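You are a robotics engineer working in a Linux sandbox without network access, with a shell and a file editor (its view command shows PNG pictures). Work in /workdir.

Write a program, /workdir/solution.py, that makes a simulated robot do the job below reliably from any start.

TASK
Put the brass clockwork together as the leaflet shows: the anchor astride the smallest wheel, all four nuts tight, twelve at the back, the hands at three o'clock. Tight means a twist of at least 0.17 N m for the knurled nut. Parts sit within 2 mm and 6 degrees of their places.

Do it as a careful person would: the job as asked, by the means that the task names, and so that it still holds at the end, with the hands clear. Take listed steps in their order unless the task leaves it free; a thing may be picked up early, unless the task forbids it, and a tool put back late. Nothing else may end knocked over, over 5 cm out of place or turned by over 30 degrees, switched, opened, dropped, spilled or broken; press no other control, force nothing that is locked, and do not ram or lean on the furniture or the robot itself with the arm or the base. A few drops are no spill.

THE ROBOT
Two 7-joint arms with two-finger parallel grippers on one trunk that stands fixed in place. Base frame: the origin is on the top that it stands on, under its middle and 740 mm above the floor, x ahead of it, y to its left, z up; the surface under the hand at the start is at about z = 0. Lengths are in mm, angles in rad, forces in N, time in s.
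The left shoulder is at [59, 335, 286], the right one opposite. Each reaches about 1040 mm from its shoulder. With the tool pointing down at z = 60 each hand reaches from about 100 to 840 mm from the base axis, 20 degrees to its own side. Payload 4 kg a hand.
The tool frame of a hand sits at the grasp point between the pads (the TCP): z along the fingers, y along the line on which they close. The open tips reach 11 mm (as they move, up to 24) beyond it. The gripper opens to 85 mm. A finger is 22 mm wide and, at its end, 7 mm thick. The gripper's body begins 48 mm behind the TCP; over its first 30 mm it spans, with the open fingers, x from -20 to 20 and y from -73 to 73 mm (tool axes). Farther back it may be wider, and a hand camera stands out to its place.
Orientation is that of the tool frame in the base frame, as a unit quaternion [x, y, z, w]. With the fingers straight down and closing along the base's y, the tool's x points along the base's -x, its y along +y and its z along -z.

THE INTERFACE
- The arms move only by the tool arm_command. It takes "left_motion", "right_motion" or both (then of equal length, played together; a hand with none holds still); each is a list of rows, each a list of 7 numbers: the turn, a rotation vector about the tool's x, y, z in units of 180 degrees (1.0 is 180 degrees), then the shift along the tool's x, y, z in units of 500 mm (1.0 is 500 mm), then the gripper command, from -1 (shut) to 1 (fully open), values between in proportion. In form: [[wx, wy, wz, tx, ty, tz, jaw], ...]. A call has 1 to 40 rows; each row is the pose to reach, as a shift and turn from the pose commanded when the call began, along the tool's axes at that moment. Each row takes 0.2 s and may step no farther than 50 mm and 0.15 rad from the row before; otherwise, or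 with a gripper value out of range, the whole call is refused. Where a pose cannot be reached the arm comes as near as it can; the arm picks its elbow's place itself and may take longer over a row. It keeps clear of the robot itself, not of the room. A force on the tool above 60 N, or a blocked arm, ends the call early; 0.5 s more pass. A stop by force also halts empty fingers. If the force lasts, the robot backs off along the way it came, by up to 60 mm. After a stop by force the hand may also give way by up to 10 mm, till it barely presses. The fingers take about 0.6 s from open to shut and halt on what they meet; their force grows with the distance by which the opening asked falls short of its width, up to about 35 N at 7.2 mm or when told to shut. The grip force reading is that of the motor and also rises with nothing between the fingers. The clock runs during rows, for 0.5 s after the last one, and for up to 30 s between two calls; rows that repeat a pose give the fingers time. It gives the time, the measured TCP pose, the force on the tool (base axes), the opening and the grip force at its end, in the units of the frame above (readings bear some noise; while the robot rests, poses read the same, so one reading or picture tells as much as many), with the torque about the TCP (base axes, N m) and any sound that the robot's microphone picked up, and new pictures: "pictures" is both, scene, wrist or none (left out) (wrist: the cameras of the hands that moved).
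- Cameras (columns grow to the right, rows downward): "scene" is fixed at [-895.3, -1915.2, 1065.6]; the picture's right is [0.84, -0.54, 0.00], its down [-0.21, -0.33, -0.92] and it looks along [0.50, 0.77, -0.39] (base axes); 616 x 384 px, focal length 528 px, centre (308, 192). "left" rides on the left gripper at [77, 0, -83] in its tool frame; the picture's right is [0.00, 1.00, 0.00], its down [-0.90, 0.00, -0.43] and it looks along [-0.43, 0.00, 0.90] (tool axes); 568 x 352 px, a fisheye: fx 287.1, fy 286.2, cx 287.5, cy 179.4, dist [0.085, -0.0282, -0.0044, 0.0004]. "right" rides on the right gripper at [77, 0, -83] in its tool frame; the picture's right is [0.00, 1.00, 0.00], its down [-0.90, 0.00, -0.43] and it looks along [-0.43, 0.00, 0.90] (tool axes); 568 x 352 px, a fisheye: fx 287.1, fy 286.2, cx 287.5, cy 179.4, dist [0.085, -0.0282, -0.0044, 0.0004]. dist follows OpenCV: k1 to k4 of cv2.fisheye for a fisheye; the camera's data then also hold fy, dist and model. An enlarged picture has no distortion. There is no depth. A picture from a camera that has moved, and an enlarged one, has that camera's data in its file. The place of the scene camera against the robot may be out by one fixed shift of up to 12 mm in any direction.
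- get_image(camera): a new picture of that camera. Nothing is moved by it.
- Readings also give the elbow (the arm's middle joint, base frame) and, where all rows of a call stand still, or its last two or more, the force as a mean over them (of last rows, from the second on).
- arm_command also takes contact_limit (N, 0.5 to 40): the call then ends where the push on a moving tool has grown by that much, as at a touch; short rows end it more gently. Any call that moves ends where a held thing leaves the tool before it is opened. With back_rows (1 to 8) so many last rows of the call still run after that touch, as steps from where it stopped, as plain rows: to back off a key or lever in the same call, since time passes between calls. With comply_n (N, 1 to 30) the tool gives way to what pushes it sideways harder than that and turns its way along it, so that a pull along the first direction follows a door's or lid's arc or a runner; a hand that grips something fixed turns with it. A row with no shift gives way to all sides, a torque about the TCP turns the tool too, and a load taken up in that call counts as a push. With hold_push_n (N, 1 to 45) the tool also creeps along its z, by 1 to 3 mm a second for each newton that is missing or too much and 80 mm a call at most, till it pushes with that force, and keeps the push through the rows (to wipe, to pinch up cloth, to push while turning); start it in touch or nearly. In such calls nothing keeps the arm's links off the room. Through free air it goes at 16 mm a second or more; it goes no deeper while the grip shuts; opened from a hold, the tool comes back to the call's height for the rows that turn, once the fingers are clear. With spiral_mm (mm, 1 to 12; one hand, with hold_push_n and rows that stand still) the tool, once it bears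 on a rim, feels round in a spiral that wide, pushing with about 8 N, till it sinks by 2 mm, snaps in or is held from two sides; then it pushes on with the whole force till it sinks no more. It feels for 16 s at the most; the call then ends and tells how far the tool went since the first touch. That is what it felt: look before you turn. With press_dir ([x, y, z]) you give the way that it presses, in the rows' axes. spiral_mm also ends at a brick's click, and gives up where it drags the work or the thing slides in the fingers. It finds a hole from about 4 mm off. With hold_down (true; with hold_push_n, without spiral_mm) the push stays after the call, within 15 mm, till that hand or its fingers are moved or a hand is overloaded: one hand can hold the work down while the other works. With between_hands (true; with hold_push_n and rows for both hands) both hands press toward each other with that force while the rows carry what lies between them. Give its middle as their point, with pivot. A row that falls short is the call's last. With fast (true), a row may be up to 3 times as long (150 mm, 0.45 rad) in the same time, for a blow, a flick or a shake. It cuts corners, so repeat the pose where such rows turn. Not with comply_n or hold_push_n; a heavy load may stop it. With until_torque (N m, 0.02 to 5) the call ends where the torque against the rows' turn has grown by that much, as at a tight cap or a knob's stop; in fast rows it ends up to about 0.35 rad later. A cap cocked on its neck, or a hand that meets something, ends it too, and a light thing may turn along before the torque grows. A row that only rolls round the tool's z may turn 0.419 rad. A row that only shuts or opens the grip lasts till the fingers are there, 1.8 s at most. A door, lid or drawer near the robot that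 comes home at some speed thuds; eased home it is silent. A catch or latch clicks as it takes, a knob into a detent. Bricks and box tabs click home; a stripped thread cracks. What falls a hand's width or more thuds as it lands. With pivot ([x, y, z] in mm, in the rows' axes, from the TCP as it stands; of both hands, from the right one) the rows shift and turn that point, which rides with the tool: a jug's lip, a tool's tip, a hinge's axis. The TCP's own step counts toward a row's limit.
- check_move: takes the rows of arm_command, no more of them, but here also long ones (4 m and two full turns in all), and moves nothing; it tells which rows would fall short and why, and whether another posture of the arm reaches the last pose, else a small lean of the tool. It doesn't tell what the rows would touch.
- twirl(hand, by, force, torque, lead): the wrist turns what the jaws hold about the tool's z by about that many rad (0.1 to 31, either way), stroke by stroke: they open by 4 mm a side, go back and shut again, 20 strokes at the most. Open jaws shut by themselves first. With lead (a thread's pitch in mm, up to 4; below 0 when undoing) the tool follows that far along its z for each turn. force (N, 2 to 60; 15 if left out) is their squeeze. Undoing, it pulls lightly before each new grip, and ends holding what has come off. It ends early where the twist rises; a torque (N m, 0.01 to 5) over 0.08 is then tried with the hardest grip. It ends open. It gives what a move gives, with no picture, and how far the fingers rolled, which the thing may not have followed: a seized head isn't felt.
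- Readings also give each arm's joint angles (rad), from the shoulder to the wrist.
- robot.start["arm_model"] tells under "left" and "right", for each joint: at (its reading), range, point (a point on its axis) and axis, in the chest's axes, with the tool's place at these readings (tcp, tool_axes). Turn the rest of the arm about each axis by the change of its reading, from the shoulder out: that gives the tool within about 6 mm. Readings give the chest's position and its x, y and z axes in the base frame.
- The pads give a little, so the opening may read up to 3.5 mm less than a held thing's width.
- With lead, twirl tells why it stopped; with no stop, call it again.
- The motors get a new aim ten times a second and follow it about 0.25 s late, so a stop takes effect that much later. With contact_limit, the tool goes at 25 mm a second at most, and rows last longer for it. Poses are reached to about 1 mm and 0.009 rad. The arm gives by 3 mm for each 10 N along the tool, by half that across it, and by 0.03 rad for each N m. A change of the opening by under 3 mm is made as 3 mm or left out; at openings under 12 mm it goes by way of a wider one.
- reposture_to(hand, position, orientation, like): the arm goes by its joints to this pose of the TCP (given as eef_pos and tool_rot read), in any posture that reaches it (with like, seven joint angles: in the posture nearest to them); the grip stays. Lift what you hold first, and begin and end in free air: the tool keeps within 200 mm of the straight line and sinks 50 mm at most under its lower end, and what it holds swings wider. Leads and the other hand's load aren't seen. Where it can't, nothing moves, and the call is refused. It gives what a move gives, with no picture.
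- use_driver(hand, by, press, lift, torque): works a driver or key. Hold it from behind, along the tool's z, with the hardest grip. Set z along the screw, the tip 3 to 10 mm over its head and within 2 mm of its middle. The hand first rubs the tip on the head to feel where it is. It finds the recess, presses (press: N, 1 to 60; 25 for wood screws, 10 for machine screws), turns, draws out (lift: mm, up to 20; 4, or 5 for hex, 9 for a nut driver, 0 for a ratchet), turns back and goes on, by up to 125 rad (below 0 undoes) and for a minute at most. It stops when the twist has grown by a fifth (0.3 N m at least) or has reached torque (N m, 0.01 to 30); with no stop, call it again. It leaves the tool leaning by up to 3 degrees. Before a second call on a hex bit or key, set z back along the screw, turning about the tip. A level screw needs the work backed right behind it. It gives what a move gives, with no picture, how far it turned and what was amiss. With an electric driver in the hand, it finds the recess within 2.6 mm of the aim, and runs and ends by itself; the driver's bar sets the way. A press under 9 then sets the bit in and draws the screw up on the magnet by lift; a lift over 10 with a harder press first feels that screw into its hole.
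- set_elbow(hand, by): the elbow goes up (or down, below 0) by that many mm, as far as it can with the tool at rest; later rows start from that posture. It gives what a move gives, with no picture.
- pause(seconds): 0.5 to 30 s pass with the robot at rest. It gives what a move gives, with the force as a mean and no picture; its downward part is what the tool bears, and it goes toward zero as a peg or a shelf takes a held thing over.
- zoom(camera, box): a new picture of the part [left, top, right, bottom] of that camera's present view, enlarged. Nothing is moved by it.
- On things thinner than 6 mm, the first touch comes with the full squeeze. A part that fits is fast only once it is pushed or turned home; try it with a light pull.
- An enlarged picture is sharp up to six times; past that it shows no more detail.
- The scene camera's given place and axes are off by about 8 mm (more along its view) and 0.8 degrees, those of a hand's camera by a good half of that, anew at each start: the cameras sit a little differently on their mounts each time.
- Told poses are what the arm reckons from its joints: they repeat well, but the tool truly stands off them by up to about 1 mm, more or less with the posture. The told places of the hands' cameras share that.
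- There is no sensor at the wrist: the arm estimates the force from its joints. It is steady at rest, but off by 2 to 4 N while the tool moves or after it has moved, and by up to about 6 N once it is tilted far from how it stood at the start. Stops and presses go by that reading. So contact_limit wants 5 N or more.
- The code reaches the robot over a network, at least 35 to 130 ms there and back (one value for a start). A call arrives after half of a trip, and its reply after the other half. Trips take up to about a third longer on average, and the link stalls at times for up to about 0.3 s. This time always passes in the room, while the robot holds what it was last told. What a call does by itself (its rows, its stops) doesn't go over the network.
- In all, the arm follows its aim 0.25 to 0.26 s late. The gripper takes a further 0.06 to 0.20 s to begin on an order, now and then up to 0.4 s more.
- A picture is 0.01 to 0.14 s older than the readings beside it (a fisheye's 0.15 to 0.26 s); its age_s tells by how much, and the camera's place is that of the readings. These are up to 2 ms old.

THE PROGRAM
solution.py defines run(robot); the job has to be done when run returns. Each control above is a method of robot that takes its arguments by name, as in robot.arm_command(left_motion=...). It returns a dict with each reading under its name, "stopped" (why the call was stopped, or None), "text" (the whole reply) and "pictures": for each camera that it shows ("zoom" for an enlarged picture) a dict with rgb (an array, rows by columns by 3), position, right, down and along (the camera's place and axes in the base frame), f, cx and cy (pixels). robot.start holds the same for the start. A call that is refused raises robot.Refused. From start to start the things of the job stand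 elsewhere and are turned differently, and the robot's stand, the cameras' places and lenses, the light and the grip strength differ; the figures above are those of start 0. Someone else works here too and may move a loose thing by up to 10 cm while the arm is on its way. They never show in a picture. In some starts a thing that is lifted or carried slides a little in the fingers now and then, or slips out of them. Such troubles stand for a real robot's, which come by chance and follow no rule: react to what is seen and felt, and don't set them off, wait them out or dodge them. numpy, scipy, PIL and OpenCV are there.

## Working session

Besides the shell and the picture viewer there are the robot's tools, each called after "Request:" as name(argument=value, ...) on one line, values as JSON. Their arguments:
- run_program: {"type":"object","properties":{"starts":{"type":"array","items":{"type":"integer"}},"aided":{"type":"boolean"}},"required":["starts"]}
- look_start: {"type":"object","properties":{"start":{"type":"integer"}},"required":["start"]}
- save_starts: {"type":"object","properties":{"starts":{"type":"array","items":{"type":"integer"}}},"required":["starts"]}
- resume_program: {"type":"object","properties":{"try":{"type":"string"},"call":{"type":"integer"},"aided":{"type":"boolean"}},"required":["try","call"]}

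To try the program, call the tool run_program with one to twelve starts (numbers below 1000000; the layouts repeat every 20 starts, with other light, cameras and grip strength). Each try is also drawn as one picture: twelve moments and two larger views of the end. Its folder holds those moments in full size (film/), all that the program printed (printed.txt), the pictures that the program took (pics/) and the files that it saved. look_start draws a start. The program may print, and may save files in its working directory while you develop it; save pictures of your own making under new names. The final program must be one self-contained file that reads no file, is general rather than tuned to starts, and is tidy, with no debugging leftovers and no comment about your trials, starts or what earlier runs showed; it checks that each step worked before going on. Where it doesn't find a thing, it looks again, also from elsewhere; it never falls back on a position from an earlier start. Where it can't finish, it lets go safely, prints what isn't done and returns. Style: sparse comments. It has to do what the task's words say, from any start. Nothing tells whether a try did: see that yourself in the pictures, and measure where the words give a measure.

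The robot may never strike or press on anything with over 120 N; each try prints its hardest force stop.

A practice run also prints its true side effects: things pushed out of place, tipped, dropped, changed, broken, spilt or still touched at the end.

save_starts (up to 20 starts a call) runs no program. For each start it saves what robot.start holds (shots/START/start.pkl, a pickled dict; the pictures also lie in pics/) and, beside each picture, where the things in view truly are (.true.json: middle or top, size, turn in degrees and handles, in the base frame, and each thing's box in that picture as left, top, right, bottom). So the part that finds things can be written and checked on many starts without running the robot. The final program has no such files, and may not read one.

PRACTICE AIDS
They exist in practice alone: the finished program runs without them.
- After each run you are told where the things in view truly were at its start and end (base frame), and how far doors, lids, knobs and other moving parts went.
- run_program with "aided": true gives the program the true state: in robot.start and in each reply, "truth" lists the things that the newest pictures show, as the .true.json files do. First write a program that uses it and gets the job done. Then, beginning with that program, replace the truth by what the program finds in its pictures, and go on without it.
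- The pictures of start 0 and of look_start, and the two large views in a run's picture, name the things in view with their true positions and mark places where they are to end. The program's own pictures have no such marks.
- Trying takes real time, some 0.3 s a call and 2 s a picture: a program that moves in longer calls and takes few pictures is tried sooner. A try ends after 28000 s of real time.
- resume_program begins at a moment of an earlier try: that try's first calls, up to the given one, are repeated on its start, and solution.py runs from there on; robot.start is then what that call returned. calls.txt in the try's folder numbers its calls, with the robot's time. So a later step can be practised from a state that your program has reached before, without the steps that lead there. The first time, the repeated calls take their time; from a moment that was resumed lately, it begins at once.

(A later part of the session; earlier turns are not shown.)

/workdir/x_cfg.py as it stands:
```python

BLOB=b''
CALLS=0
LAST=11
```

View /workdir/v/a.png

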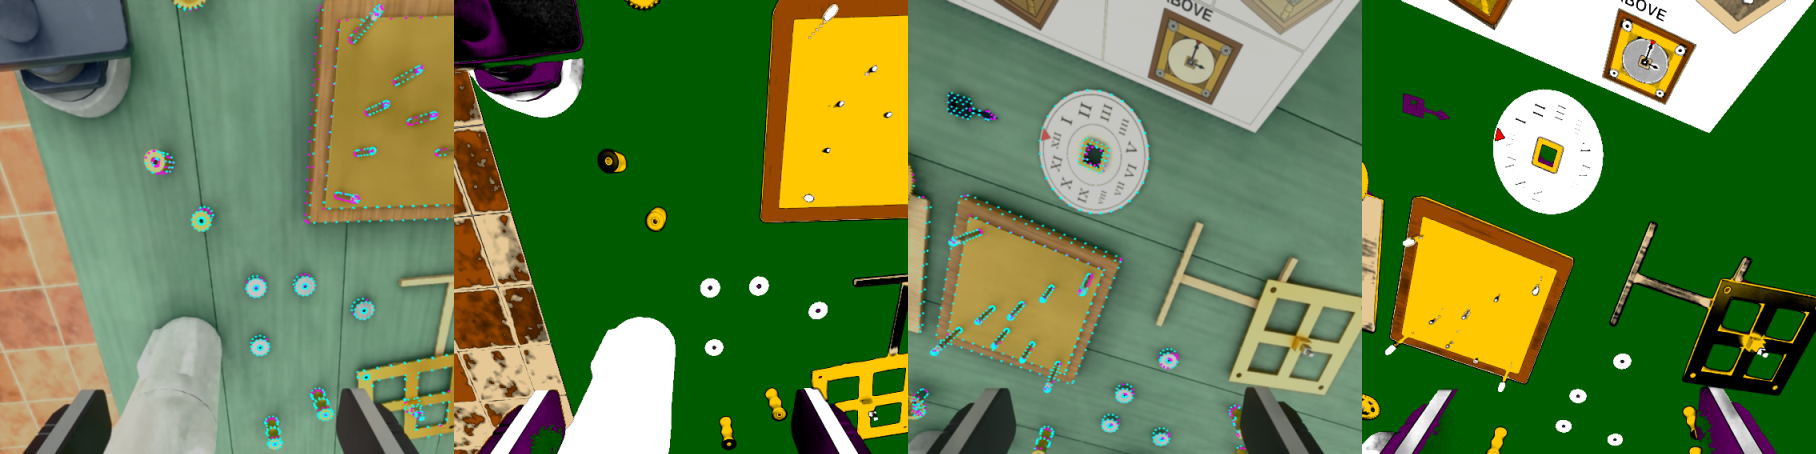

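```bash
cd /workdir && ls && wc -l src/* && cat build.sh mk.py devtail.py x_main.py dev.py
```

```text
build.sh
dev.py
devtail.py
geo.py
lib0.py
lib1.py
mk.py
mont.py
pics
pk.py
rect.py
runs
shots
solution.py
src
start0
t1.py
t2.py
t3.py
t4.py
t5.py
t6.py
t7.py
t8.py
t9.py
tt.py
u1.py
u2.py
v
x_cfg.py
x_main.py
x_survey.py
x_wide.py
   80 src/a_base.py
  151 src/b_shapes.py
  129 src/c_parts.py
  181 src/d_vision.py
  149 src/e_search.py
  208 src/f_arm.py
  225 src/g_bench.py
  373 src/h_job.py
 1496 total
#!/bin/bash
# build.sh [tail files...]
cd /workdir; cat src/*.py "$@" > solution.py; python -c "import ast;ast.parse(open('solution.py').read())"
"""mk.py [last step] [run dir] [checkpoint]"""
import sys,subprocess,re
last=int(sys.argv[1]) if len(sys.argv)>1 else 99; blob=b''; calls=0
if len(sys.argv)>3:
    blob=open(f'{sys.argv[2]}/ck_{sys.argv[3]}.pkl','rb').read()
    calls=int(re.findall(rf'checkpoint {sys.argv[3]} after call (\d+)',open(sys.argv[2]+'/log.txt').read())[-1]); print('resume at call',calls)
open('x_cfg.py','w').write(f'\nBLOB={blob!r}\nCALLS={calls}\nLAST={last}\n')
subprocess.run(['./build.sh','devtail.py','x_cfg.py','x_main.py'])


# ---- dev hooks
import pickle as _pk, time as _time, traceback as _tb
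np.set_printoptions(precision=2, suppress=True, linewidth=200)
_B = [None]; _N = [0]
def _log(*a):
    t = _B[0].arms[0].readings['time'] if _B[0] else 0
    with open('log.txt', 'a') as f:
        f.write(f'{t:6.1f} {_time.time() - _T0:5.0f} ' + ' '.join(str(x) for x in a) + '\n')
_T0 = _time.time()
_say = print
print = _log
_init = Bench.__init__
def _i(self, robot):
    _init(self, robot); _B[0] = self
Bench.__init__ = _i
_zoom = Arm.zoom
def _z(self, box):
    picture = self.robot.zoom(camera=self.side, box=[float(x) for x in box])['pictures']['zoom']
    b = _B[0]; _N[0] += 1
    import sys
    who = [f.name for f in _tb.extract_stack()[:-1] if f.name not in ('look', 'look_wide', '<listcomp>')][-1]
    d = dict(picture={**picture, 'rgb': cv2.imencode('.png', picture['rgb'])[1]}, side=self.side, who=who, readings={k: v for k, v in self.readings.items() if k not in ('pictures', 'truth')},
             arms=[(a.mount, a.gains, a.width, b.things.index(a.load) if a.load in b.things else None, a.load_in_tool) for a in b.arms],
             things=[(t.kind.name, t.T, t.seated) for t in b.things], outline=b.outline, wall=b.wall[1][1] if b.wall else None)
    _pk.dump(d, open(f'v{_N[0]:03d}.pkl', 'wb'))
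    _log(f'   [v{_N[0]:03d} {who} {self.side}]')
    return View(picture, told_camera(picture) @ self.mount, self.gains, self.hand()[:1])
Arm.zoom = _z
def show(b):
    for t in b.things:
        print(f'  {t.kind.name:13s}', t.middle.round(1), 'yaw %.0f tilt %.0f' % (np.degrees(heading(t.T[:3, 0])), np.degrees(tilt_of(t.T))), 'score %.2f' % getattr(t, 'score', 0))
def checkpoint(b, name):
    _pk.dump(dict(arms=[(a.mount, a.gains, a.width, b.things.index(a.load) if a.load in b.things else None, a.load_in_tool, a.camera_in_tool) for a in b.arms],
                  things=[(t.kind.name, t.T, t.seated, t.oriented) for t in b.things], outline=b.outline, wall=b.wall[1][1], arm_model=b.arms[0].robot.start['arm_model'],
                  pictures={a.side: {**a.lens, 'rgb': np.zeros(a.lens['rgb'].shape[:2] + (0,))} for a in b.arms},
                  steps=[b.things.index(s.part) if s.part in b.things else None for s in b.steps]), open(f'ck_{name}.pkl', 'wb'))
    print(f'== checkpoint {name} after call {_C[0]}')
_C = [0]
class _Count:
    def __init__(s, r): s._r = r; s.start = r.start; s.Refused = r.Refused
    def __getattr__(s, n):
        f = getattr(s._r, n)
        def g(**k):
            _C[0] += 1
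            return f(**k)
        return g
def restore(robot, blob):
    d = _pk.loads(blob); robot.start = dict(robot.start); robot.start['arm_model'] = d['arm_model']; robot.start['pictures'] = d['pictures']
    b = Job(robot); K = {k.name: k for k in [*PARTS, BLOCK, TRAY, REST]}
    for name, T, seated, oriented in d['things']:
        t = Thing(K[name], T); t.seated, t.oriented = seated, oriented; b.things.append(t)
    for a, (m, g, w, l, H, c) in zip(b.arms, d['arms']):
        a.mount, a.gains, a.width, a.load, a.load_in_tool, a.camera_in_tool = m, g, w, (None if l is None else b.things[l]), H, c
    b.outline = d['outline']; b.wall = [(LEAFLET, d['wall'] @ LEAFLET_LEAN), (WALL, d['wall'])]
    for s, k in zip(b.steps, d['steps']): s.part = None if k is None else b.things[k]
    return b

def run(robot):
    robot = _Count(robot)
    try:
        if BLOB:
            b = restore(robot, BLOB); _C[0] = CALLS
        else:
            b = Job(robot)
            b.get_bearings()
            for arm in b.arms:
                b.calibrate(arm)
                print(arm.side, gap(np.eye(4), arm.mount) * [1, 1, 1, 1e3, 1e3, 1e3], np.abs(b.last_misfit).max())
            b.survey(PARTS)
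            show(b)
        for n, step in enumerate(b.steps[:LAST]):
            if step.part is None:
                checkpoint(b, n)
                b.assemble(step)
        checkpoint(b, LAST)
    except Exception:
        print(_tb.format_exc()); _say(_tb.format_exc()[-300:])
import glob,pickle,os,sys,time
for _f in sorted(glob.glob('/workdir/src/*.py')):
    exec(compile(open(_f).read(),_f,'exec'),globals())
np.set_printoptions(precision=2,suppress=True,linewidth=200)
from mont import mont
import tt
def loadr(f): return pickle.load(open(f,'rb'))
told=told_camera
def pic(f): return list(loadr(f)['pictures'].values())[0]
KINDS={k.name:k for k in [*PARTS,BLOCK,TRAY,REST]}
class Fake:
    Refused=KeyError
    def __init__(s,n): s.start=loadr(f'/workdir/shots/{n%20}/start.pkl')
def replay(f):
    """bench, arm, view as they were when a picture was taken"""
    d=loadr(f); n=int(os.path.dirname(f).split('start')[-1].split('_')[0])
    b=globals().get('Job',Bench)(Fake(n)); b.arms[0].readings.update(d['readings']); b.outline=d['outline']
    for name,T,seated in d['things']:
        t=Thing(KINDS[name],T); t.seated=seated; b.things.append(t)
    if d.get('wall') is not None: b.wall=[(LEAFLET,d['wall']@LEAFLET_LEAN),(WALL,d['wall'])]
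    for a,(m,g,w,l,H) in zip(b.arms,d['arms']):
        a.mount,a.gains,a.width,a.load,a.load_in_tool=m,g,w,(None if l is None else b.things[l]),H
    arm=b.arms[d['side']=='right']; p=dict(d['picture']); p['rgb']=cv2.imdecode(p['rgb'],1)
    v=View(p,told(p)@arm.mount,arm.gains,arm.hand()[:1]); v.picture=p; v.who=d['who']
    return b,arm,v
def bgrv(view,g=0.85): return (view.rgb[:,:,::-1]**g*255).astype(np.uint8)
PAL=np.array([[0,90,0],[0,200,255],[0,70,150],[150,200,230],[255,255,255],[90,0,90],[255,80,0],[0,0,255],[0,0,0]])
def paintim(P): 
    P=P[...,:8]; return (PAL[P.argmax(2)]*P.max(2)[...,None]).astype(np.uint8)
def overlay(view,scene,scale=2,spacing=5,crop=None,others=()):
    im=cv2.resize(bgrv(view),None,fx=scale,fy=scale,interpolation=cv2.INTER_CUBIC)
    for n,(shape,T) in enumerate(scene):
        local,normal,trust,p0,p1=view.edge_points(shape,T,scene[:n]+scene[n+1:]+list(others),spacing)
        if not len(local): continue
        uv=view.project(carry(T,local)); off,st=view.find_edges(uv,normal,p0,p1,2)
        for q,o,s in zip(uv,off,st):
            good=(s>0.15 and abs(o)<1.2)
            cv2.circle(im,tuple(np.rint(((q+0.5)*scale-0.5)*16).astype(int)),12,(255,255,0) if good else (255,0,255),-1,cv2.LINE_AA,4)
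    if crop is not None:
        u=(view.project(np.array(crop[0],float))*scale).astype(int); r=crop[1]
        im=cv2.getRectSubPix(im,(2*r,2*r),(float(u[0]),float(u[1])))
    return im
def show(b):
    for t in b.things:
        print(f'  {t.kind.name:13s}', t.middle.round(1), 'yaw %.0f tilt %.0f' % (np.degrees(heading(t.T[:3, 0])), np.degrees(tilt_of(t.T))), 'score %.2f' % getattr(t, 'score', 0))
```

```bash
cd /workdir && cat src/a_base.py src/b_shapes.py src/c_parts.py
```

```text
"""Assembles the brass clockwork with two arms and their hand cameras.

Lengths are in mm, angles in rad; a pose is a 4 x 4 matrix in the base frame.
"""
import functools
import itertools

import cv2
import numpy as np
from scipy import ndimage
from scipy.optimize import least_squares
from scipy.spatial.transform import Rotation

PI = np.pi
UP = np.array([0.0, 0.0, 1.0])
inv = np.linalg.inv
norm = np.linalg.norm


# ---------------------------------------------------------------- poses

def pose(at=(0, 0, 0), turn=(0, 0, 0)):
    T = np.eye(4)
    T[:3, :3] = turn if np.ndim(turn) == 2 else cv2.Rodrigues(np.array(turn, float))[0]
    T[:3, 3] = at
    return T


def yawed(angle, at=(0, 0, 0)):
    return pose(at, (0, 0, angle))


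def rotvec(R):
    return Rotation.from_matrix(R[:3, :3]).as_rotvec()


def carry(T, points):
    return np.asarray(points, float) @ T[:3, :3].T + T[:3, 3]


def shifted(T, by):
    return pose(T[:3, 3] + by, T[:3, :3])


def nudged(T, step):
    """T shifted by step[:3] and turned by step[3:] about its own origin."""
    return pose(T[:3, 3] + step[:3], pose(turn=step[3:])[:3, :3] @ T[:3, :3])


def gap(A, B):
    """The step that nudges A to B."""
    return np.r_[B[:3, 3] - A[:3, 3], rotvec(B[:3, :3] @ A[:3, :3].T)]


def unit(v):
    return v / np.maximum(norm(v, axis=-1, keepdims=True), 1e-12)


def wrap(angle, period=2 * PI):
    return (angle + period / 2) % period - period / 2


def heading(v):
    return np.arctan2(v[1], v[0])


def flat(angle):
    return np.array([np.cos(angle), np.sin(angle), 0.0])


def swing(a, b):
    """The shortest rotation vector from direction a to direction b."""
    axis = np.cross(a, b)
    if norm(axis) < 1e-9:
        return np.array([0.0 if a @ b > 0 else PI, 0, 0])
    return unit(axis) * np.arctan2(norm(axis), a @ b)


def tilt_of(T):
    return np.arccos(np.clip(T[2, 2], -1, 1))


# ---------------------------------------------------------------- shapes

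TABLE, BRASS, OAK, PINE, WHITE, DARK, BLUE, RED, SHINY = range(9)


def disc(radius, z0, z1, paint, at=(0, 0), bore=0.0, trust=1.0, rim=None):
    """An upright cylinder; trust weighs its edges in a fit, rim its outer ones."""
    return [1, *at, 0, radius, radius, bore, z0, z1, paint, trust, trust if rim is None else rim]


def box(length, width, z0, z1, paint, at=(0, 0), turn=0.0, bore=0.0, trust=1.0):
    return [0, *at, turn, length / 2, width / 2, bore / 2, z0, z1, paint, trust, trust]


def span(lo, hi, origin, ray):
    ray = np.where(np.abs(ray) < 1e-9, 1e-9, ray)
    a, b = (lo - origin) / ray, (hi - origin) / ray
    return np.minimum(a, b), np.maximum(a, b)


class Shape:
    """A rigid thing made of upright prisms, for ray casting, edge fitting and clearances."""

    def __init__(self, prisms):
        self.prisms = np.array(prisms, float)
        (self.round, self.x, self.y, self.turn, self.a, self.b, self.bore,
         self.z0, self.z1, self.paint, self.trust, self.rim) = self.prisms.T
        self.round = self.round > 0
        self.paint = self.paint.astype(int)
        self.skin = self._skin()
        self.low, self.high = self.skin.min(0), self.skin.max(0)
        self.middle = (self.low + self.high) / 2
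        self.radius = norm(self.skin - self.middle, axis=1).max()

    def _outline(self, k, a, b, step):
        """Points and outward normals round a circle or rectangle about prism k."""
        if self.round[k]:
            angle = np.linspace(0, 2 * PI, max(10, int(2 * PI * a / step)), endpoint=False)
            out = np.c_[np.cos(angle), np.sin(angle)]
            xy = a * out
        else:
            xy, out = [], []
            for n, depth, half in (((1, 0), a, b), ((0, 1), b, a), ((-1, 0), a, b), ((0, -1), b, a)):
                count = max(2, int(2 * half / step))
                along = (np.arange(count) + 0.5) / count * 2 * half - half
                xy.append(depth * np.array(n) + np.outer(along, (-n[1], n[0])))
                out.append(np.tile(n, (count, 1)))
            xy, out = np.vstack(xy), np.vstack(out)
        R = yawed(self.turn[k])[:2, :2]
        return xy @ R.T + (self.x[k], self.y[k]), out @ R.T

    def _skin(self):
        points = []
        for k in range(len(self.prisms)):
            least, height = min(self.a[k], self.b[k]), self.z1[k] - self.z0[k]
            step = np.clip(max(least, self.a[k] / 4) / 3, 3.5, 60)
            inset = np.arange(0, least - self.bore[k], 1.5 * step)
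            rings = [self._outline(k, self.a[k] - d, self.b[k] - d, 1.5 * step if d else step)[0] for d in inset]
            if not self.round[k]:
                rings[0] = np.vstack([rings[0], self._corners(k, self.a[k], self.b[k])])
            for z in np.linspace(self.z0[k], self.z1[k], 2 + min(8, int(height / step / 2))):
                xy = np.vstack(rings) if z == self.z1[k] else rings[0]
                points.append(np.c_[xy, np.full(len(xy), z)])
        return np.vstack(points)

    def _corners(self, k, a, b):
        return np.array([[a, b], [a, -b], [-a, b], [-a, -b]]) @ yawed(self.turn[k])[:2, :2].T + (self.x[k], self.y[k])

    def _local(self, x, y):
        c, s = np.cos(self.turn), np.sin(self.turn)
        return c * x + s * y, c * y - s * x

    def distance(self, points):
        """Distance of each point from the shape, below zero inside; bores count as filled."""
        x, y = self._local(points[:, :1] - self.x, points[:, 1:2] - self.y)
        dx = np.where(self.round, np.hypot(x, y) - self.a, np.abs(x) - self.a)
        dy = np.where(self.round, -1e3, np.abs(y) - self.b)
        dz = np.maximum(self.z0 - points[:, 2:], points[:, 2:] - self.z1)
        outside = np.sqrt(np.maximum(dx, 0) ** 2 + np.maximum(dy, 0) ** 2 + np.maximum(dz, 0) ** 2)
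        return (outside + np.minimum(np.maximum(np.maximum(dx, dy), dz), 0)).min(1)

    def cast(self, eye, rays):
        """Range to the first prism along each unit ray, that prism, and whether a flat face is hit."""
        ox, oy = self._local(eye[0] - self.x, eye[1] - self.y)
        dx, dy = self._local(rays[:, :1], rays[:, 1:2])
        dd = np.maximum(dx * dx + dy * dy, 1e-12)
        mid = -(ox * dx + oy * dy) / dd
        miss = ox * ox + oy * oy - mid * mid * dd

        def through(a, b):
            half = np.sqrt(np.abs(a * a - miss) / dd) * np.sign(a * a - miss)
            (x0, x1), (y0, y1) = span(-a, a, ox, dx), span(-b, b, oy, dy)
            return (np.where(self.round, mid - half, np.maximum(x0, y0)),
                    np.where(self.round, mid + half, np.minimum(x1, y1)))

        lid, floor = span(self.z0, self.z1, eye[2], rays[:, 2:])
        enter, leave = through(self.a, self.b)
        enter, leave = np.maximum(enter, lid), np.minimum(leave, floor)
        near, far = through(self.bore, self.bore)
        hit = np.where((self.bore > 0) & (near < enter) & (enter < far), far, enter)
        hit = np.where((hit < leave) & (hit > 0), hit, np.inf)
        k = hit.argmin(1)
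        rows = np.arange(len(rays))
        return hit[rows, k], k, hit[rows, k] == lid[rows, k]

    def edges(self, eye, step):
        """Points on the edges and contours as seen from eye, their tangents and their weights."""
        rows = []
        for k in range(len(self.prisms)):
            z0, z1 = self.z0[k], self.z1[k]
            for a, b, trust in ((self.a[k], self.b[k], self.rim[k]), (self.bore[k], self.bore[k], self.trust[k])):
                if a <= 0 or trust <= 0:
                    continue
                xy, out = self._outline(k, a, b, step * (2.5 if max(a, b) > 45 else 1))
                one = np.ones((len(xy), 1))
                rows += [np.c_[xy, z * one, -out[:, 1], out[:, 0], 0 * one, trust * one] for z in (z0, z1)]
                if z1 - z0 < 2.5:
                    continue
                if self.round[k]:
                    to = eye[:2] - (self.x[k], self.y[k])
                    side = heading(to) + np.arccos(min(1, a / norm(to))) * np.array([1, -1])
                    posts = a * np.c_[np.cos(side), np.sin(side)] + (self.x[k], self.y[k])
                else:
                    posts = self._corners(k, a, b)
                count = max(1, int((z1 - z0) / step / 1.5))
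                for (x, y), i in itertools.product(posts, range(count)):
                    rows.append([[x, y, z0 + (i + 0.5) / count * (z1 - z0), 0, 0, 1, trust]])
        rows = np.vstack(rows)
        return rows[:, :3], rows[:, 3:6], rows[:, 6]


def clearance(bodies, scene, enough=30.0):
    """The least distance between two lists of (shape, pose), up to enough."""
    least = enough
    for (a, A), (b, B) in itertools.product(bodies, scene):
        if norm(carry(A, a.middle) - carry(B, b.middle)) > a.radius + b.radius + least:
            continue
        between = inv(B) @ A
        for points, shape in ((carry(between, a.skin), b), (carry(inv(between), b.skin), a)):
            points = points[((points > shape.low - least) & (points < shape.high + least)).all(1)]
            if len(points):
                least = min(least, shape.distance(points).min())
        if least < 0:
            break
    return least


def lowest(bodies):
    return min((shape.skin @ T[2, :3]).min() + T[2, 3] for shape, T in bodies)


# ---------------------------------------------------------------- the things of the job

class Kind:
    """A sort of thing.

    period: the least turn about its axis that leaves its looks the same (0: any).
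    leans: the tilts at which it may rest besides upright.
    hold: width, lowest and highest level of the piece that the fingers take.
    """

    def __init__(self, name, prisms, paint, period, leans=(), hold=None, square=False, count=1):
        self.name, self.shape, self.paint, self.period = name, Shape(prisms), paint, period
        self.leans, self.hold, self.square, self.count = leans, hold, square, count


def arbor():
    return [disc(6, 0, 49, SHINY, bore=3.03), disc(5, 49, 50, SHINY, bore=3.03)]


def wheel(name, radius, inner, level, leans, extra=()):
    spokes = [box(2 * inner + 2, 3.9, level + 0.1, level + 2.4, BRASS, turn=k * PI / 3) for k in range(3)]
    prisms = [disc(radius - 1.1, level, level + 3, BRASS, bore=inner, rim=0.02),
              disc(9, level - 0.5, level + 3, BRASS), disc(8, level + 3, level + 4, BRASS)]
    return Kind(name, arbor() + prisms + spokes + list(extra), BRASS, PI / 3, leans, (12, max(30, level + 6), 50))


def hand(name, hub, hole, spade, length):
    prisms = [box(hub, hub, 0, 10.1, DARK, bore=hole),
              box(4, length - hub / 2 - 4, 0, 1.7, DARK, (0, (length + hub / 2 - 4) / 2)),
              box(7, 7, 0, 1.7, DARK, (0, spade), PI / 4, trust=0.1)]
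    return Kind(name, prisms, DARK, 2 * PI, (), (hub, 2.8, 10.1), square=True)


DECK = 28.0
PINS = [(-28.2, -34.85), (0.0, 0.0), (33.25, 19.95), (9.4, 43.85), (-26.4, 50.15)]
STUDS = [(66.5, 66.5), (-66.5, 66.5), (-66.5, -66.5), (66.5, -66.5)]
PEGS = [(-55.6, -64.8), (-51.6, 83.3), (44.3, 53.3), (40.4, -54.4), (-55.8, 12.4)]
PIN_TOP, STUD_TOP = 74.0, 91.3


def pin(at):
    return [disc(2.6, DECK, PIN_TOP - 1.9, SHINY, at), disc(1.3, PIN_TOP - 1.9, PIN_TOP, SHINY, at)]


def stud(at):
    return [disc(2.95, DECK, STUD_TOP - 1.3, SHINY, at), disc(2, STUD_TOP - 1.3, STUD_TOP, SHINY, at)]


BLOCK = Kind('block', [box(190, 190, 0, 24, OAK, trust=0.1), box(188, 188, 24, 25, OAK, trust=0),
                       box(160, 160, 25, DECK, BRASS), *sum(map(pin, PINS), []), *sum(map(stud, STUDS), [])],
             OAK, PI / 2)
TRAY = Kind('tray', [box(179, 214, 0, 8, PINE)] + [disc(2, 8, 27.5, PINE, (k * x, k * y), trust=0)
                                                   for x, y in PEGS for k in (1, -1)], PINE, PI)
REST = Kind('rest', [box(12, 120, 0, 9, PINE)] + [box(140, 9, 0, 9, PINE, (0, y)) for y in (-63.5, 63.5)], PINE, PI)
LEAFLET = Shape([box(315, 450, -60, 3, SHINY, (150, 0))])
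LEAFLET_LEAN = pose(turn=(0, -PI / 3, 0))
WALL = Shape([box(60, 2400, 0, 1200, SHINY, (240, 0))])

WHEELS = [wheel('great wheel', 37.5, 31.5, 14, (0.27, 0.6), [disc(22.3, 1, 10, BRASS)]),
          wheel('centre wheel', 31.5, 25.7, 20, (0.3, 0.66)),
          wheel('third wheel', 26.5, 20.6, 26, (0.6, 0.92)),
          wheel('escape wheel', 22, 16, 32, (0.8, 1.1))]
ANCHOR = Kind('anchor', arbor() + [disc(9, 30.8, 35.8, BLUE)]
              + [box(28, 5, 32, 34.5, BLUE, (14 * np.cos(0.855), 14 * k * np.sin(0.855)), 0.855 * k) for k in (1, -1)]
              + [box(4.7, 2.9, 32, 34.5, BLUE, (20.1, 19.2 * k), -0.864 * k) for k in (1, -1)],
              BLUE, 2 * PI, (1.15, PI / 2), (12, 37.3, 50))
PILLAR = Kind('pillar', [disc(10, 0, 3.8, BRASS, bore=3.5), disc(8.5, 3.8, 47, BRASS, bore=3.5),
                         disc(10, 24, 27, BRASS, bore=3.5, trust=0.3), disc(10, 47, 51, BRASS, bore=3.5)],
              BRASS, 0, (PI / 2,), (20, 20, 51), count=4)
PLATE = Kind('front plate', [box(157, 157, 0, 2.5, BRASS, bore=114.8), box(117, 18, 0, 2.5, BRASS),
                             box(18, 117, 0, 2.5, BRASS), box(17.8, 17.8, 2.5, 15.4, BRASS),
                             box(9.9, 9.9, 15.4, 26.3, SHINY), box(5.2, 5.2, 26.3, 36.7, SHINY)]
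             + [disc(4, 0, 2.52, SHINY, at) for at in STUDS], BRASS, PI / 2, (), (17.8, 4.5, 15.4), square=True)
NUT = Kind('nut', [disc(12.5, 0, 11.9, SHINY, bore=3.35)], WHITE, 0, (), (25, 2.5, 11.9), count=4)
DIAL = Kind('dial', [disc(60, 0, 3, WHITE, bore=9), box(27, 27, 0, 12.8, BRASS, bore=19.1)],
            WHITE, PI / 2, (), (27, 4.8, 12.8), square=True)
HOUR = hand('hour hand', 18, 11.1, 26.7, 38)
MINUTE = hand('minute hand', 14, 6.5, 44.2, 54)
PARTS = [*WHEELS, ANCHOR, PILLAR, PLATE, NUT, DIAL, HOUR, MINUTE]


class Thing:
    def __init__(self, kind, T):
        self.kind, self.T = kind, T
        self.seated, self.oriented = False, kind is not DIAL

    @property
    def body(self):
        return self.kind.shape, self.T

    @property
    def middle(self):
        return carry(self.T, self.kind.shape.middle)


# ---------------------------------------------------------------- the robot's shape

SHOULDER_HEIGHT, UPPER_ARM, FOREARM, HAND = 286.0, 421.0, 314.0, 309.5
CAMERA_AT = np.array([77.0, 0.0, -83.0])
POLE = Shape([disc(52, 0, 110, SHINY), disc(25, 110, 900, SHINY)])


def fingertip(width):
    """How far the tips reach beyond the TCP at this opening."""
    return np.sqrt(57 ** 2 - (width / 2 - 6.2) ** 2) - 33


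@functools.lru_cache(None)
def gripper(width):
    tip, half = fingertip(width), width / 2
    prisms = [box(40, 84, -103, -48, SHINY), disc(38, -142, -103, SHINY), disc(47, -330, -142, SHINY),
              box(36, 42, -116, -83, SHINY, (78, 0)), box(76, 100, -166, -138, SHINY, (38, 0))]
    for k in (1, -1):
        prisms += [box(22, 8, tip - 37.5, tip, SHINY, (0, k * (half + 4))),
                   box(22, 6, tip - 37.5, tip - 7, SHINY, (0, k * (half + 10.5))),
                   box(29, 31, -60, tip - 37.5, SHINY, (0, k * (half + 15.5))),
                   box(38, 40, -97, -55, SHINY, (0, k * (45 + width / 8)))]
    return Shape(prisms)


@functools.lru_cache(None)
def limb(length):
    return Shape([disc(50, -45, length + 45, SHINY)])


def link(a, b):
    return limb(round(norm(b - a) / 10) * 10), pose(a, swing(UP, unit(b - a)))
```

```bash
cd /workdir && cat src/d_vision.py src/e_search.py
```

```text
# ---------------------------------------------------------------- pictures

def ramp(x, zero, one):
    return np.clip((x - zero) / (one - zero), 0, 1)


def band(x, a, b, c, d):
    return np.minimum(ramp(x, a, b), ramp(x, d, c))


def cast(scene, eye, rays):
    """Range, paint and surface number of the first hit among (shape, pose) pairs."""
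    depth = np.full(len(rays), np.inf)
    paint = np.full(len(rays), TABLE)
    surface = np.full(len(rays), -1)
    for n, (shape, T) in enumerate(scene):
        to = carry(T, shape.middle) - eye
        near = np.flatnonzero(to @ to - (rays @ to) ** 2 < (shape.radius + 3) ** 2)
        if len(near):
            t, k, lid = shape.cast(carry(inv(T), eye), rays[near] @ T[:3, :3])
            first = t < depth[near]
            i, k = near[first], k[first]
            shiny = (shape.paint[k] == SHINY) & lid[first]
            depth[i], paint[i] = t[first], np.where(shiny, WHITE, shape.paint[k])
            surface[i] = 1000 * n + 2 * k + lid[first]
    return depth, paint, surface


class View:
    """An undistorted picture with its camera's pose, and what hides part of it."""

    def __init__(self, picture, camera, gains=(1, 1, 1), hiding=()):
        self.camera, self.eye, self.hiding = camera, camera[:3, 3], list(hiding)
        self.f, self.centre = picture['f'], np.array([picture['cx'], picture['cy']]) - 0.5
        rgb = np.minimum(picture['rgb'] / np.float32(255) * np.float32(gains), np.float32(min(*gains, 1)))
        self.rgb = cv2.GaussianBlur(rgb, (0, 0), 0.7)
        self.size = np.array(rgb.shape[1::-1])
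        self.lab = cv2.cvtColor(self.rgb, cv2.COLOR_RGB2Lab) * np.float32([1, 1.6, 1.2])
        self._paints = None

    @property
    def paints(self):
        """For each paint, how well each pixel matches it, from 0 to 1."""
        if self._paints is None:
            hue, sat, val = cv2.split(cv2.cvtColor(self.rgb, cv2.COLOR_RGB2HSV))
            lit = ramp(val, 0.10, 0.20)
            maps = {
                TABLE: band(hue, 85, 110, 180, 195) * ramp(sat, 0.10, 0.20) * ramp(val, 0.05, 0.12),
                BRASS: band(hue, 36, 42, 62, 80) * ramp(sat, 0.40, 0.55) * lit,
                OAK: band(hue, 12, 20, 36, 42) * ramp(sat, 0.45, 0.58) * lit,
                PINE: band(hue, 15, 24, 44, 54) * band(sat, 0.14, 0.24, 0.45, 0.58) * ramp(val, 0.25, 0.4),
                WHITE: ramp(sat, 0.24, 0.14) * ramp(val, 0.28, 0.42),
                DARK: np.maximum(ramp(val, 0.16, 0.09), band(hue, 195, 210, 270, 300) * ramp(val, 0.32, 0.22)),
                BLUE: band(hue, 192, 205, 235, 250) * ramp(sat, 0.35, 0.5) * ramp(val, 0.14, 0.24),
                RED: ramp(np.abs(wrap(hue, 360)), 20, 12) * ramp(sat, 0.35, 0.5) * lit,
                SHINY: np.full(hue.shape, 0.5)}
            self._paints = np.dstack([maps[k] for k in range(len(maps))]).astype(np.float32)
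        return self._paints

    @property
    def downward(self):
        """The pixels that look steeply down."""
        return self.rays(np.dstack(np.meshgrid(*map(np.arange, self.size))))[..., 2] < -0.5

    def project(self, points):
        p = (points - self.eye) @ self.camera[:3, :3]
        return self.centre + self.f * p[..., :2] / np.maximum(p[..., 2:], 1e-3)

    def rays(self, uv):
        xy = (uv - self.centre) / self.f
        return unit(np.concatenate([xy, np.ones(xy.shape[:-1] + (1,))], -1)) @ self.camera[:3, :3].T

    def onto(self, uv, height):
        rays = self.rays(uv)
        return self.eye + rays * (height - self.eye[2]) / np.minimum(rays[..., 2:], -1e-3)

    def shows(self, uv, margin=2):
        return ((uv > margin) & (uv < self.size - 1 - margin)).all(-1)

    def sample(self, image, uv):
        uv = uv.astype(np.float32)
        return cv2.remap(image, uv[..., 0], uv[..., 1], cv2.INTER_LINEAR, borderMode=cv2.BORDER_REPLICATE)

    def presence(self, shape, T, others):
        """How much of the shape's paint shows where it should; 1 where too little of it is in sight."""
        middle = carry(T, shape.middle)
        across = np.dstack([*np.mgrid[-12:13, -12:13], np.zeros((25, 25))]).reshape(-1, 3) * shape.radius / 12
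        points = middle + across @ self.camera[:3, :3].T
        uv = self.project(points)
        paint = cast([(shape, T)], self.eye, unit(points - self.eye))[1]
        due = (paint != TABLE) & (paint != SHINY)
        seen = due & self.shows(uv) & (cast([(shape, T), *others, *self.hiding], self.eye, unit(points - self.eye))[2] < 1000)
        if seen.sum() < 0.7 * max(1, due.sum()):
            return 1.0
        u, v = np.rint(uv[seen]).astype(int).T
        return self.paints[v, u, paint[seen]].mean()

    def edge_points(self, shape, T, others, spacing):
        """The shape's visible edge points with their normals in the picture and the paints on both sides."""
        scale = norm(carry(T, shape.middle) - self.eye) / self.f
        local, tangent, trust = shape.edges(carry(inv(T), self.eye), spacing * scale)
        P = carry(T, local)
        uv = self.project(P)
        along = self.project(P + 0.1 * tangent @ T[:3, :3].T) - uv
        keep = self.shows(uv, 6) & (norm(along, axis=1) > 0.02 / scale)
        local, P, uv, trust, along = local[keep], P[keep], uv[keep], trust[keep], unit(along[keep])
        normal = along[:, ::-1] * (1, -1)
        scene = [(shape, T), *others, *self.hiding]
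        (d0, p0, s0), (d1, p1, s1) = (cast(scene, self.eye, self.rays(uv + k * normal)) for k in (-0.8, 0.8))
        reach = norm(P - self.eye, axis=1)
        slack = 1.0 + 4 * scale
        keep = (cast(scene, self.eye, unit(P - self.eye))[0] > reach - slack) & (s0 != s1)
        keep &= np.minimum(d0, d1) > reach - 2 * slack
        with np.errstate(invalid='ignore'):
            level = (s0 % 2 == 1) & (s1 % 2 == 1) & (np.abs(d0 - d1) < slack)
        keep &= ((s0 // 1000 == 0) | (s1 // 1000 == 0)) & ~(level & (p0 == p1))
        trust = trust * np.where(p0 == p1, 0.3, 1.0)
        return local[keep], normal[keep], trust[keep], p0[keep], p1[keep]

    def find_edges(self, uv, normal, paint0, paint1, reach):
        """Offset of the best edge along each normal, in pixels, and its strength from 0 to 1."""
        s = np.arange(-reach - 1.5, reach + 1.6, 0.5)
        grid = uv[:, None] + s[:, None] * normal[:, None]
        side = normal[:, None, ::-1] * (1, -1)
        colour = sum(self.sample(self.lab, grid + k * side) for k in (-1.2, 0, 1.2)) / 3
        slope = norm(colour[:, 4:] - colour[:, :-4], axis=2)
        s = s[2:-2]
        score = np.sqrt(slope) * np.exp(-0.5 * (s / (0.8 * reach)) ** 2)
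        if reach > 2.5:
            rows = np.arange(len(uv))[:, None]
            for paint, k in ((paint0, -2.0), (paint1, 2.0)):
                at = np.rint(np.clip(grid[:, 2:-2] + k * normal[:, None], 0, self.size - 1)).astype(int)
                score = score * (0.3 + self.paints[at[..., 1], at[..., 0], paint[rows]])
        peak = (slope[:, 1:-1] >= slope[:, :-2]) & (slope[:, 1:-1] > slope[:, 2:])
        i = (score[:, 1:-1] * peak).argmax(1)
        rows = np.arange(len(uv))
        a, b, c = (slope[rows, i + k] for k in range(3))
        offset = s[i + 1] + 0.25 * np.clip((a - c) / np.minimum(a - 2 * b + c, -1e-6), -1, 1)
        return offset, ramp(b, 2.5, 14) * peak[rows, i]


class Fit:
    """A fitted pose, the share of its edges that were found, and its information matrix."""

    def __init__(self, T, share=0.0, info=None):
        self.T, self.share, self.info = T, share, info


def fit(views, shape, T, spread, others=(), reaches=(8, 5, 3, 2, 2), spacing=6.0):
    """Refines a pose by the edges in the views; spread is the start's uncertainty, as a step."""
    start, prior = T, np.diag(1 / np.square(spread))
    share, info = 0.0, np.zeros((6, 6))
    for reach in reaches:
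        found = []
        for view in views:
            local, normal, trust, p0, p1 = view.edge_points(shape, T, others, spacing)
            if len(local):
                uv = view.project(carry(T, local))
                offset, strength = view.find_edges(uv, normal, p0, p1, reach)
                found.append((view, local, normal, uv + offset[:, None] * normal, trust, strength))
        if not found:
            break
        trust, strength = (np.concatenate([f[k] for f in found]) for k in (4, 5))
        for width in np.geomspace(1.3 * reach, max(1.2, 0.5 * reach), 4):
            error, slope = [], []
            for view, local, normal, target, _, _ in found:
                P = carry(T, local)
                uv = view.project(P)
                error.append(((target - uv) * normal).sum(1))
                depth = (P - view.eye) @ view.camera[:3, 2]
                pull = np.c_[view.f * normal, -((uv - view.centre) * normal).sum(1)] / depth[:, None]
                pull = pull @ view.camera[:3, :3].T
                slope.append(np.c_[pull, np.cross(P - T[:3, 3], pull)])
            error, slope = np.concatenate(error), np.vstack(slope)
            weight = trust * strength * np.maximum(0, 1 - (error / width) ** 2) ** 2 / (0.75 * reach) ** 2
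            info = slope.T @ (slope * weight[:, None])
            T = nudged(T, np.linalg.solve(info + prior, slope.T @ (weight * error) + prior @ gap(T, start)))
        share = (trust * (strength > 0.15) * (np.abs(error) < 1.2)).sum() / trust.sum()
    return Fit(T, share, info)


# ---------------------------------------------------------------- finding things

def stances(kind):
    """The ways in which a thing may rest, upright first, each with its middle over the origin."""
    def rested(R):
        at = -R @ kind.shape.middle
        return pose([at[0], at[1], -(kind.shape.skin @ R[2]).min()], R)

    def turns(period, step):
        return [yawed(a)[:3, :3] for a in np.linspace(0, period, max(1, round(period / step)), endpoint=False)]

    upright = [rested(R) for R in turns(kind.period, np.clip(8 / kind.shape.radius, 0.08, 0.26))]
    leaning = [rested(R @ pose(turn=(0, lean, 0))[:3, :3] @ roll) for lean in kind.leans
               for R in turns(2 * PI, 0.4) for roll in turns(kind.period, 0.55)]
    return upright, leaning


class Search:
    """What the known things leave unexplained in a view, and templates matched to that."""

    def __init__(self, view, scene, ground, on_table):
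        self.view, self.scene, self.ground, self.on_table = view, list(scene), ground, on_table
        self.uv = np.dstack(np.meshgrid(*(np.arange(0, n, 2.0) for n in view.size)))
        self.rays = view.rays(self.uv).reshape(-1, 3)
        self.paints = view.paints[::2, ::2]
        self.depth = np.full(len(self.rays), np.inf)
        self.paint = np.full(len(self.rays), TABLE)
        self.explain(self.scene + view.hiding)

    def explain(self, bodies):
        depth, paint, _ = cast(bodies, self.view.eye, self.rays)
        nearer = depth < self.depth
        self.depth[nearer], self.paint[nearer] = depth[nearer], paint[nearer]
        shape = self.paints.shape[:2]
        paint, reach = self.paint.reshape(shape), np.ones((5, 5), np.uint8)
        known = [cv2.dilate((paint == k).astype(np.uint8), reach) for k in range(SHINY + 1)]
        self.loose = self.paints * (1 - np.maximum(np.dstack(known), known[SHINY][..., None]))
        self.loose[..., TABLE] = self.loose[..., SHINY] = 0
        level = np.where(np.isfinite(self.depth), self.view.eye[2] + self.depth * self.rays[:, 2], -1)
        self.level = level.reshape(shape).astype(np.float32)

    def seeds(self, kind):
        """Places where enough unexplained paint of the kind's colour lies together."""
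        height = kind.shape.middle[2]
        spots = self.view.onto(self.uv, height)
        scale = 2 * (self.view.eye[2] - height) / max(0.5, -self.view.camera[2, 2]) / self.view.f
        size = 0.5 * kind.shape.radius / scale
        mass = cv2.GaussianBlur(self.loose[..., kind.paint] * (self.rays[:, 2] < -0.35).reshape(spots.shape[:2]),
                                (0, 0), size, borderType=cv2.BORDER_CONSTANT)
        peaks = (mass == ndimage.maximum_filter(mass, 2 * int(size) + 1)) & (mass > 0.04)
        spots = spots[peaks][np.argsort(-mass[peaks])]
        return [spot for spot in spots if self.on_table(spot) > -0.5 * kind.shape.radius][:10]

    def match(self, kind, poses, seed, slack=0.6):
        """The best of the poses shifted near the seed, and its quality up to 1."""
        view, radius = self.view, kind.shape.radius
        step = radius / 15
        n = int(15 / max(0.5, unit(view.eye - seed)[2])) + 3
        m = n + int(15 * slack)
        cells = np.dstack([*np.mgrid[-m:m + 1, -m:m + 1], np.zeros((2 * m + 1,) * 2)]) * step + seed
        uv = view.project(cells)
        blur = max(0.3, 0.2 * step * view.f / norm(view.eye - seed))
        used = set(kind.shape.paint) - {SHINY} | {kind.paint}
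        patch = {k: view.sample(cv2.GaussianBlur(self.loose[..., k], (0, 0), blur), uv / 2) for k in used}
        seen = (view.shows(uv) & (view.sample(self.level, uv / 2) < seed[2] + 3 + 5 * (kind in WHEELS)))
        seen = seen.astype(np.float32)
        rays = unit(cells[m - n:m + n + 1, m - n:m + n + 1].reshape(-1, 3) - view.eye)

        def total(image, mask):
            return cv2.matchTemplate(image, mask.astype(np.float32), cv2.TM_CCORR)

        best, floor = (-1.0, None), self.ground(seed)
        for T in poses:
            T = shifted(T, (*seed[:2], floor))
            paint = cast([(kind.shape, T)], view.eye, rays)[1].reshape(2 * n + 1, -1)
            on = (paint != TABLE) & (paint != SHINY)
            ring = ndimage.binary_dilation(paint != TABLE, iterations=2) & (paint == TABLE)
            shown = total(seen, on)
            quality = sum(total(patch[k] * seen, paint == k) for k in used) / (shown + 1e-3)
            quality -= 0.8 * total(patch[kind.paint] * seen, ring) / (total(seen, ring) + 1e-3)
            quality *= ramp(shown / max(1, on.sum()), *((0.1, 0.3) if radius > 85 else (0.5, 0.85)))
            i = np.unravel_index(quality.argmax(), quality.shape)
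            if quality[i] > best[0]:
                best = quality[i], shifted(T, (np.r_[i, m - n] - (m - n)) * step)
        return best

    def best(self, kind, seed, leaning):
        """A fitted thing of this kind near the seed with its score, if there is one."""
        poses = stances(kind)[leaning]
        quality, T = self.match(kind, poses, seed) if poses else (0, None)
        if quality < 0.25:
            return 0, None
        quality, T = self.match(kind, poses, np.r_[carry(T, kind.shape.middle)[:2], seed[2]], 0.2)
        if quality < 0.3:
            return 0, None
        size = kind.shape.radius / 15 * self.view.f / norm(self.view.eye - seed)
        lean = 0.15 if leaning else 0.03 if kind in (PLATE, *WHEELS) else 0.003
        found = fit([self.view], kind.shape, T, [8, 8, 3 if lean > 0.01 else 0.5, lean, lean, 0.2], self.scene,
                    np.geomspace(max(3, 1.5 * size), 2, 5), 4)
        return (quality + found.share) / 2, Thing(kind, found.T)

    def find(self, wanted):
        """Things of the wanted kinds (listed once for each that is missing), the surest first."""
        wanted, found = list(wanted), []
        for leaning, needed in ((False, 0.66), (True, 0.5), (False, 0.5)):
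            offers = [self.best(kind, seed, leaning) for kind in dict.fromkeys(wanted) for seed in self.seeds(kind)]
            for score, thing in sorted(offers, key=lambda offer: -offer[0]):
                if score < needed:
                    break
                if thing.kind in wanted and all(norm(thing.middle - other.middle) > 20 for other in found):
                    thing.score = score
                    found.append(thing)
                    wanted.remove(thing.kind)
                    self.scene.append(thing.body)
                    self.explain([thing.body])
        return found


def find_leaflet(views, on_table):
    """The leaflet's pose, from the longest straight border of white on green well inside the table."""
    points, inward = [], []
    for view in views:
        green, white = (cv2.GaussianBlur(view.paints[..., k], (0, 0), 1.5) for k in (TABLE, WHITE))
        v, u = np.nonzero((green > 0.4) & (white > 0.25) & view.downward)
        uv, slope = np.c_[u, v].astype(float), np.dstack(np.gradient(green)[::-1])[v, u]
        points.append(view.onto(uv, 0))
        inward.append(view.onto(uv - unit(slope), 0) - points[-1])
    points, inward = np.vstack(points), np.vstack(inward)
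    inside = np.array([on_table(p) > 70 for p in points], bool)
    points, inward, best = points[inside], inward[inside], (32, None)
    for angle in np.arange(0, 2 * PI, 0.015):
        local = carry(yawed(-angle), points[inward @ flat(angle) > 0])
        if len(local) < 50:
            continue
        cells = np.histogram2d(local[:, 0], local[:, 1], 240, [(-1200, 1200)] * 2)[0] > 0
        cells = cells[1:] | cells[:-1]
        lengths = ndimage.uniform_filter1d(cells.astype(float), 42, axis=1) * 42
        i, j = np.unravel_index(lengths.argmax(), lengths.shape)
        if lengths[i, j] > best[0]:
            near = (np.abs(local[:, :2] - (10 * i - 1190, 10 * j - 1200)) < (10, 230)).all(1)
            best = lengths[i, j], carry(yawed(angle), local[near]), angle
    if best[1] is None:
        return None
    *along, x, y = cv2.fitLine(best[1][:, :2].astype(np.float32), cv2.DIST_HUBER, 0, 0.1, 0.001).ravel()
    foot = yawed(best[2] + wrap(heading(along) - PI / 2 - best[2], PI), (x, y, 0))
    ends = np.percentile(carry(inv(foot), best[1])[:, 1], (0.5, 99.5))
    return foot @ pose((0, ends.mean(), 0))
```

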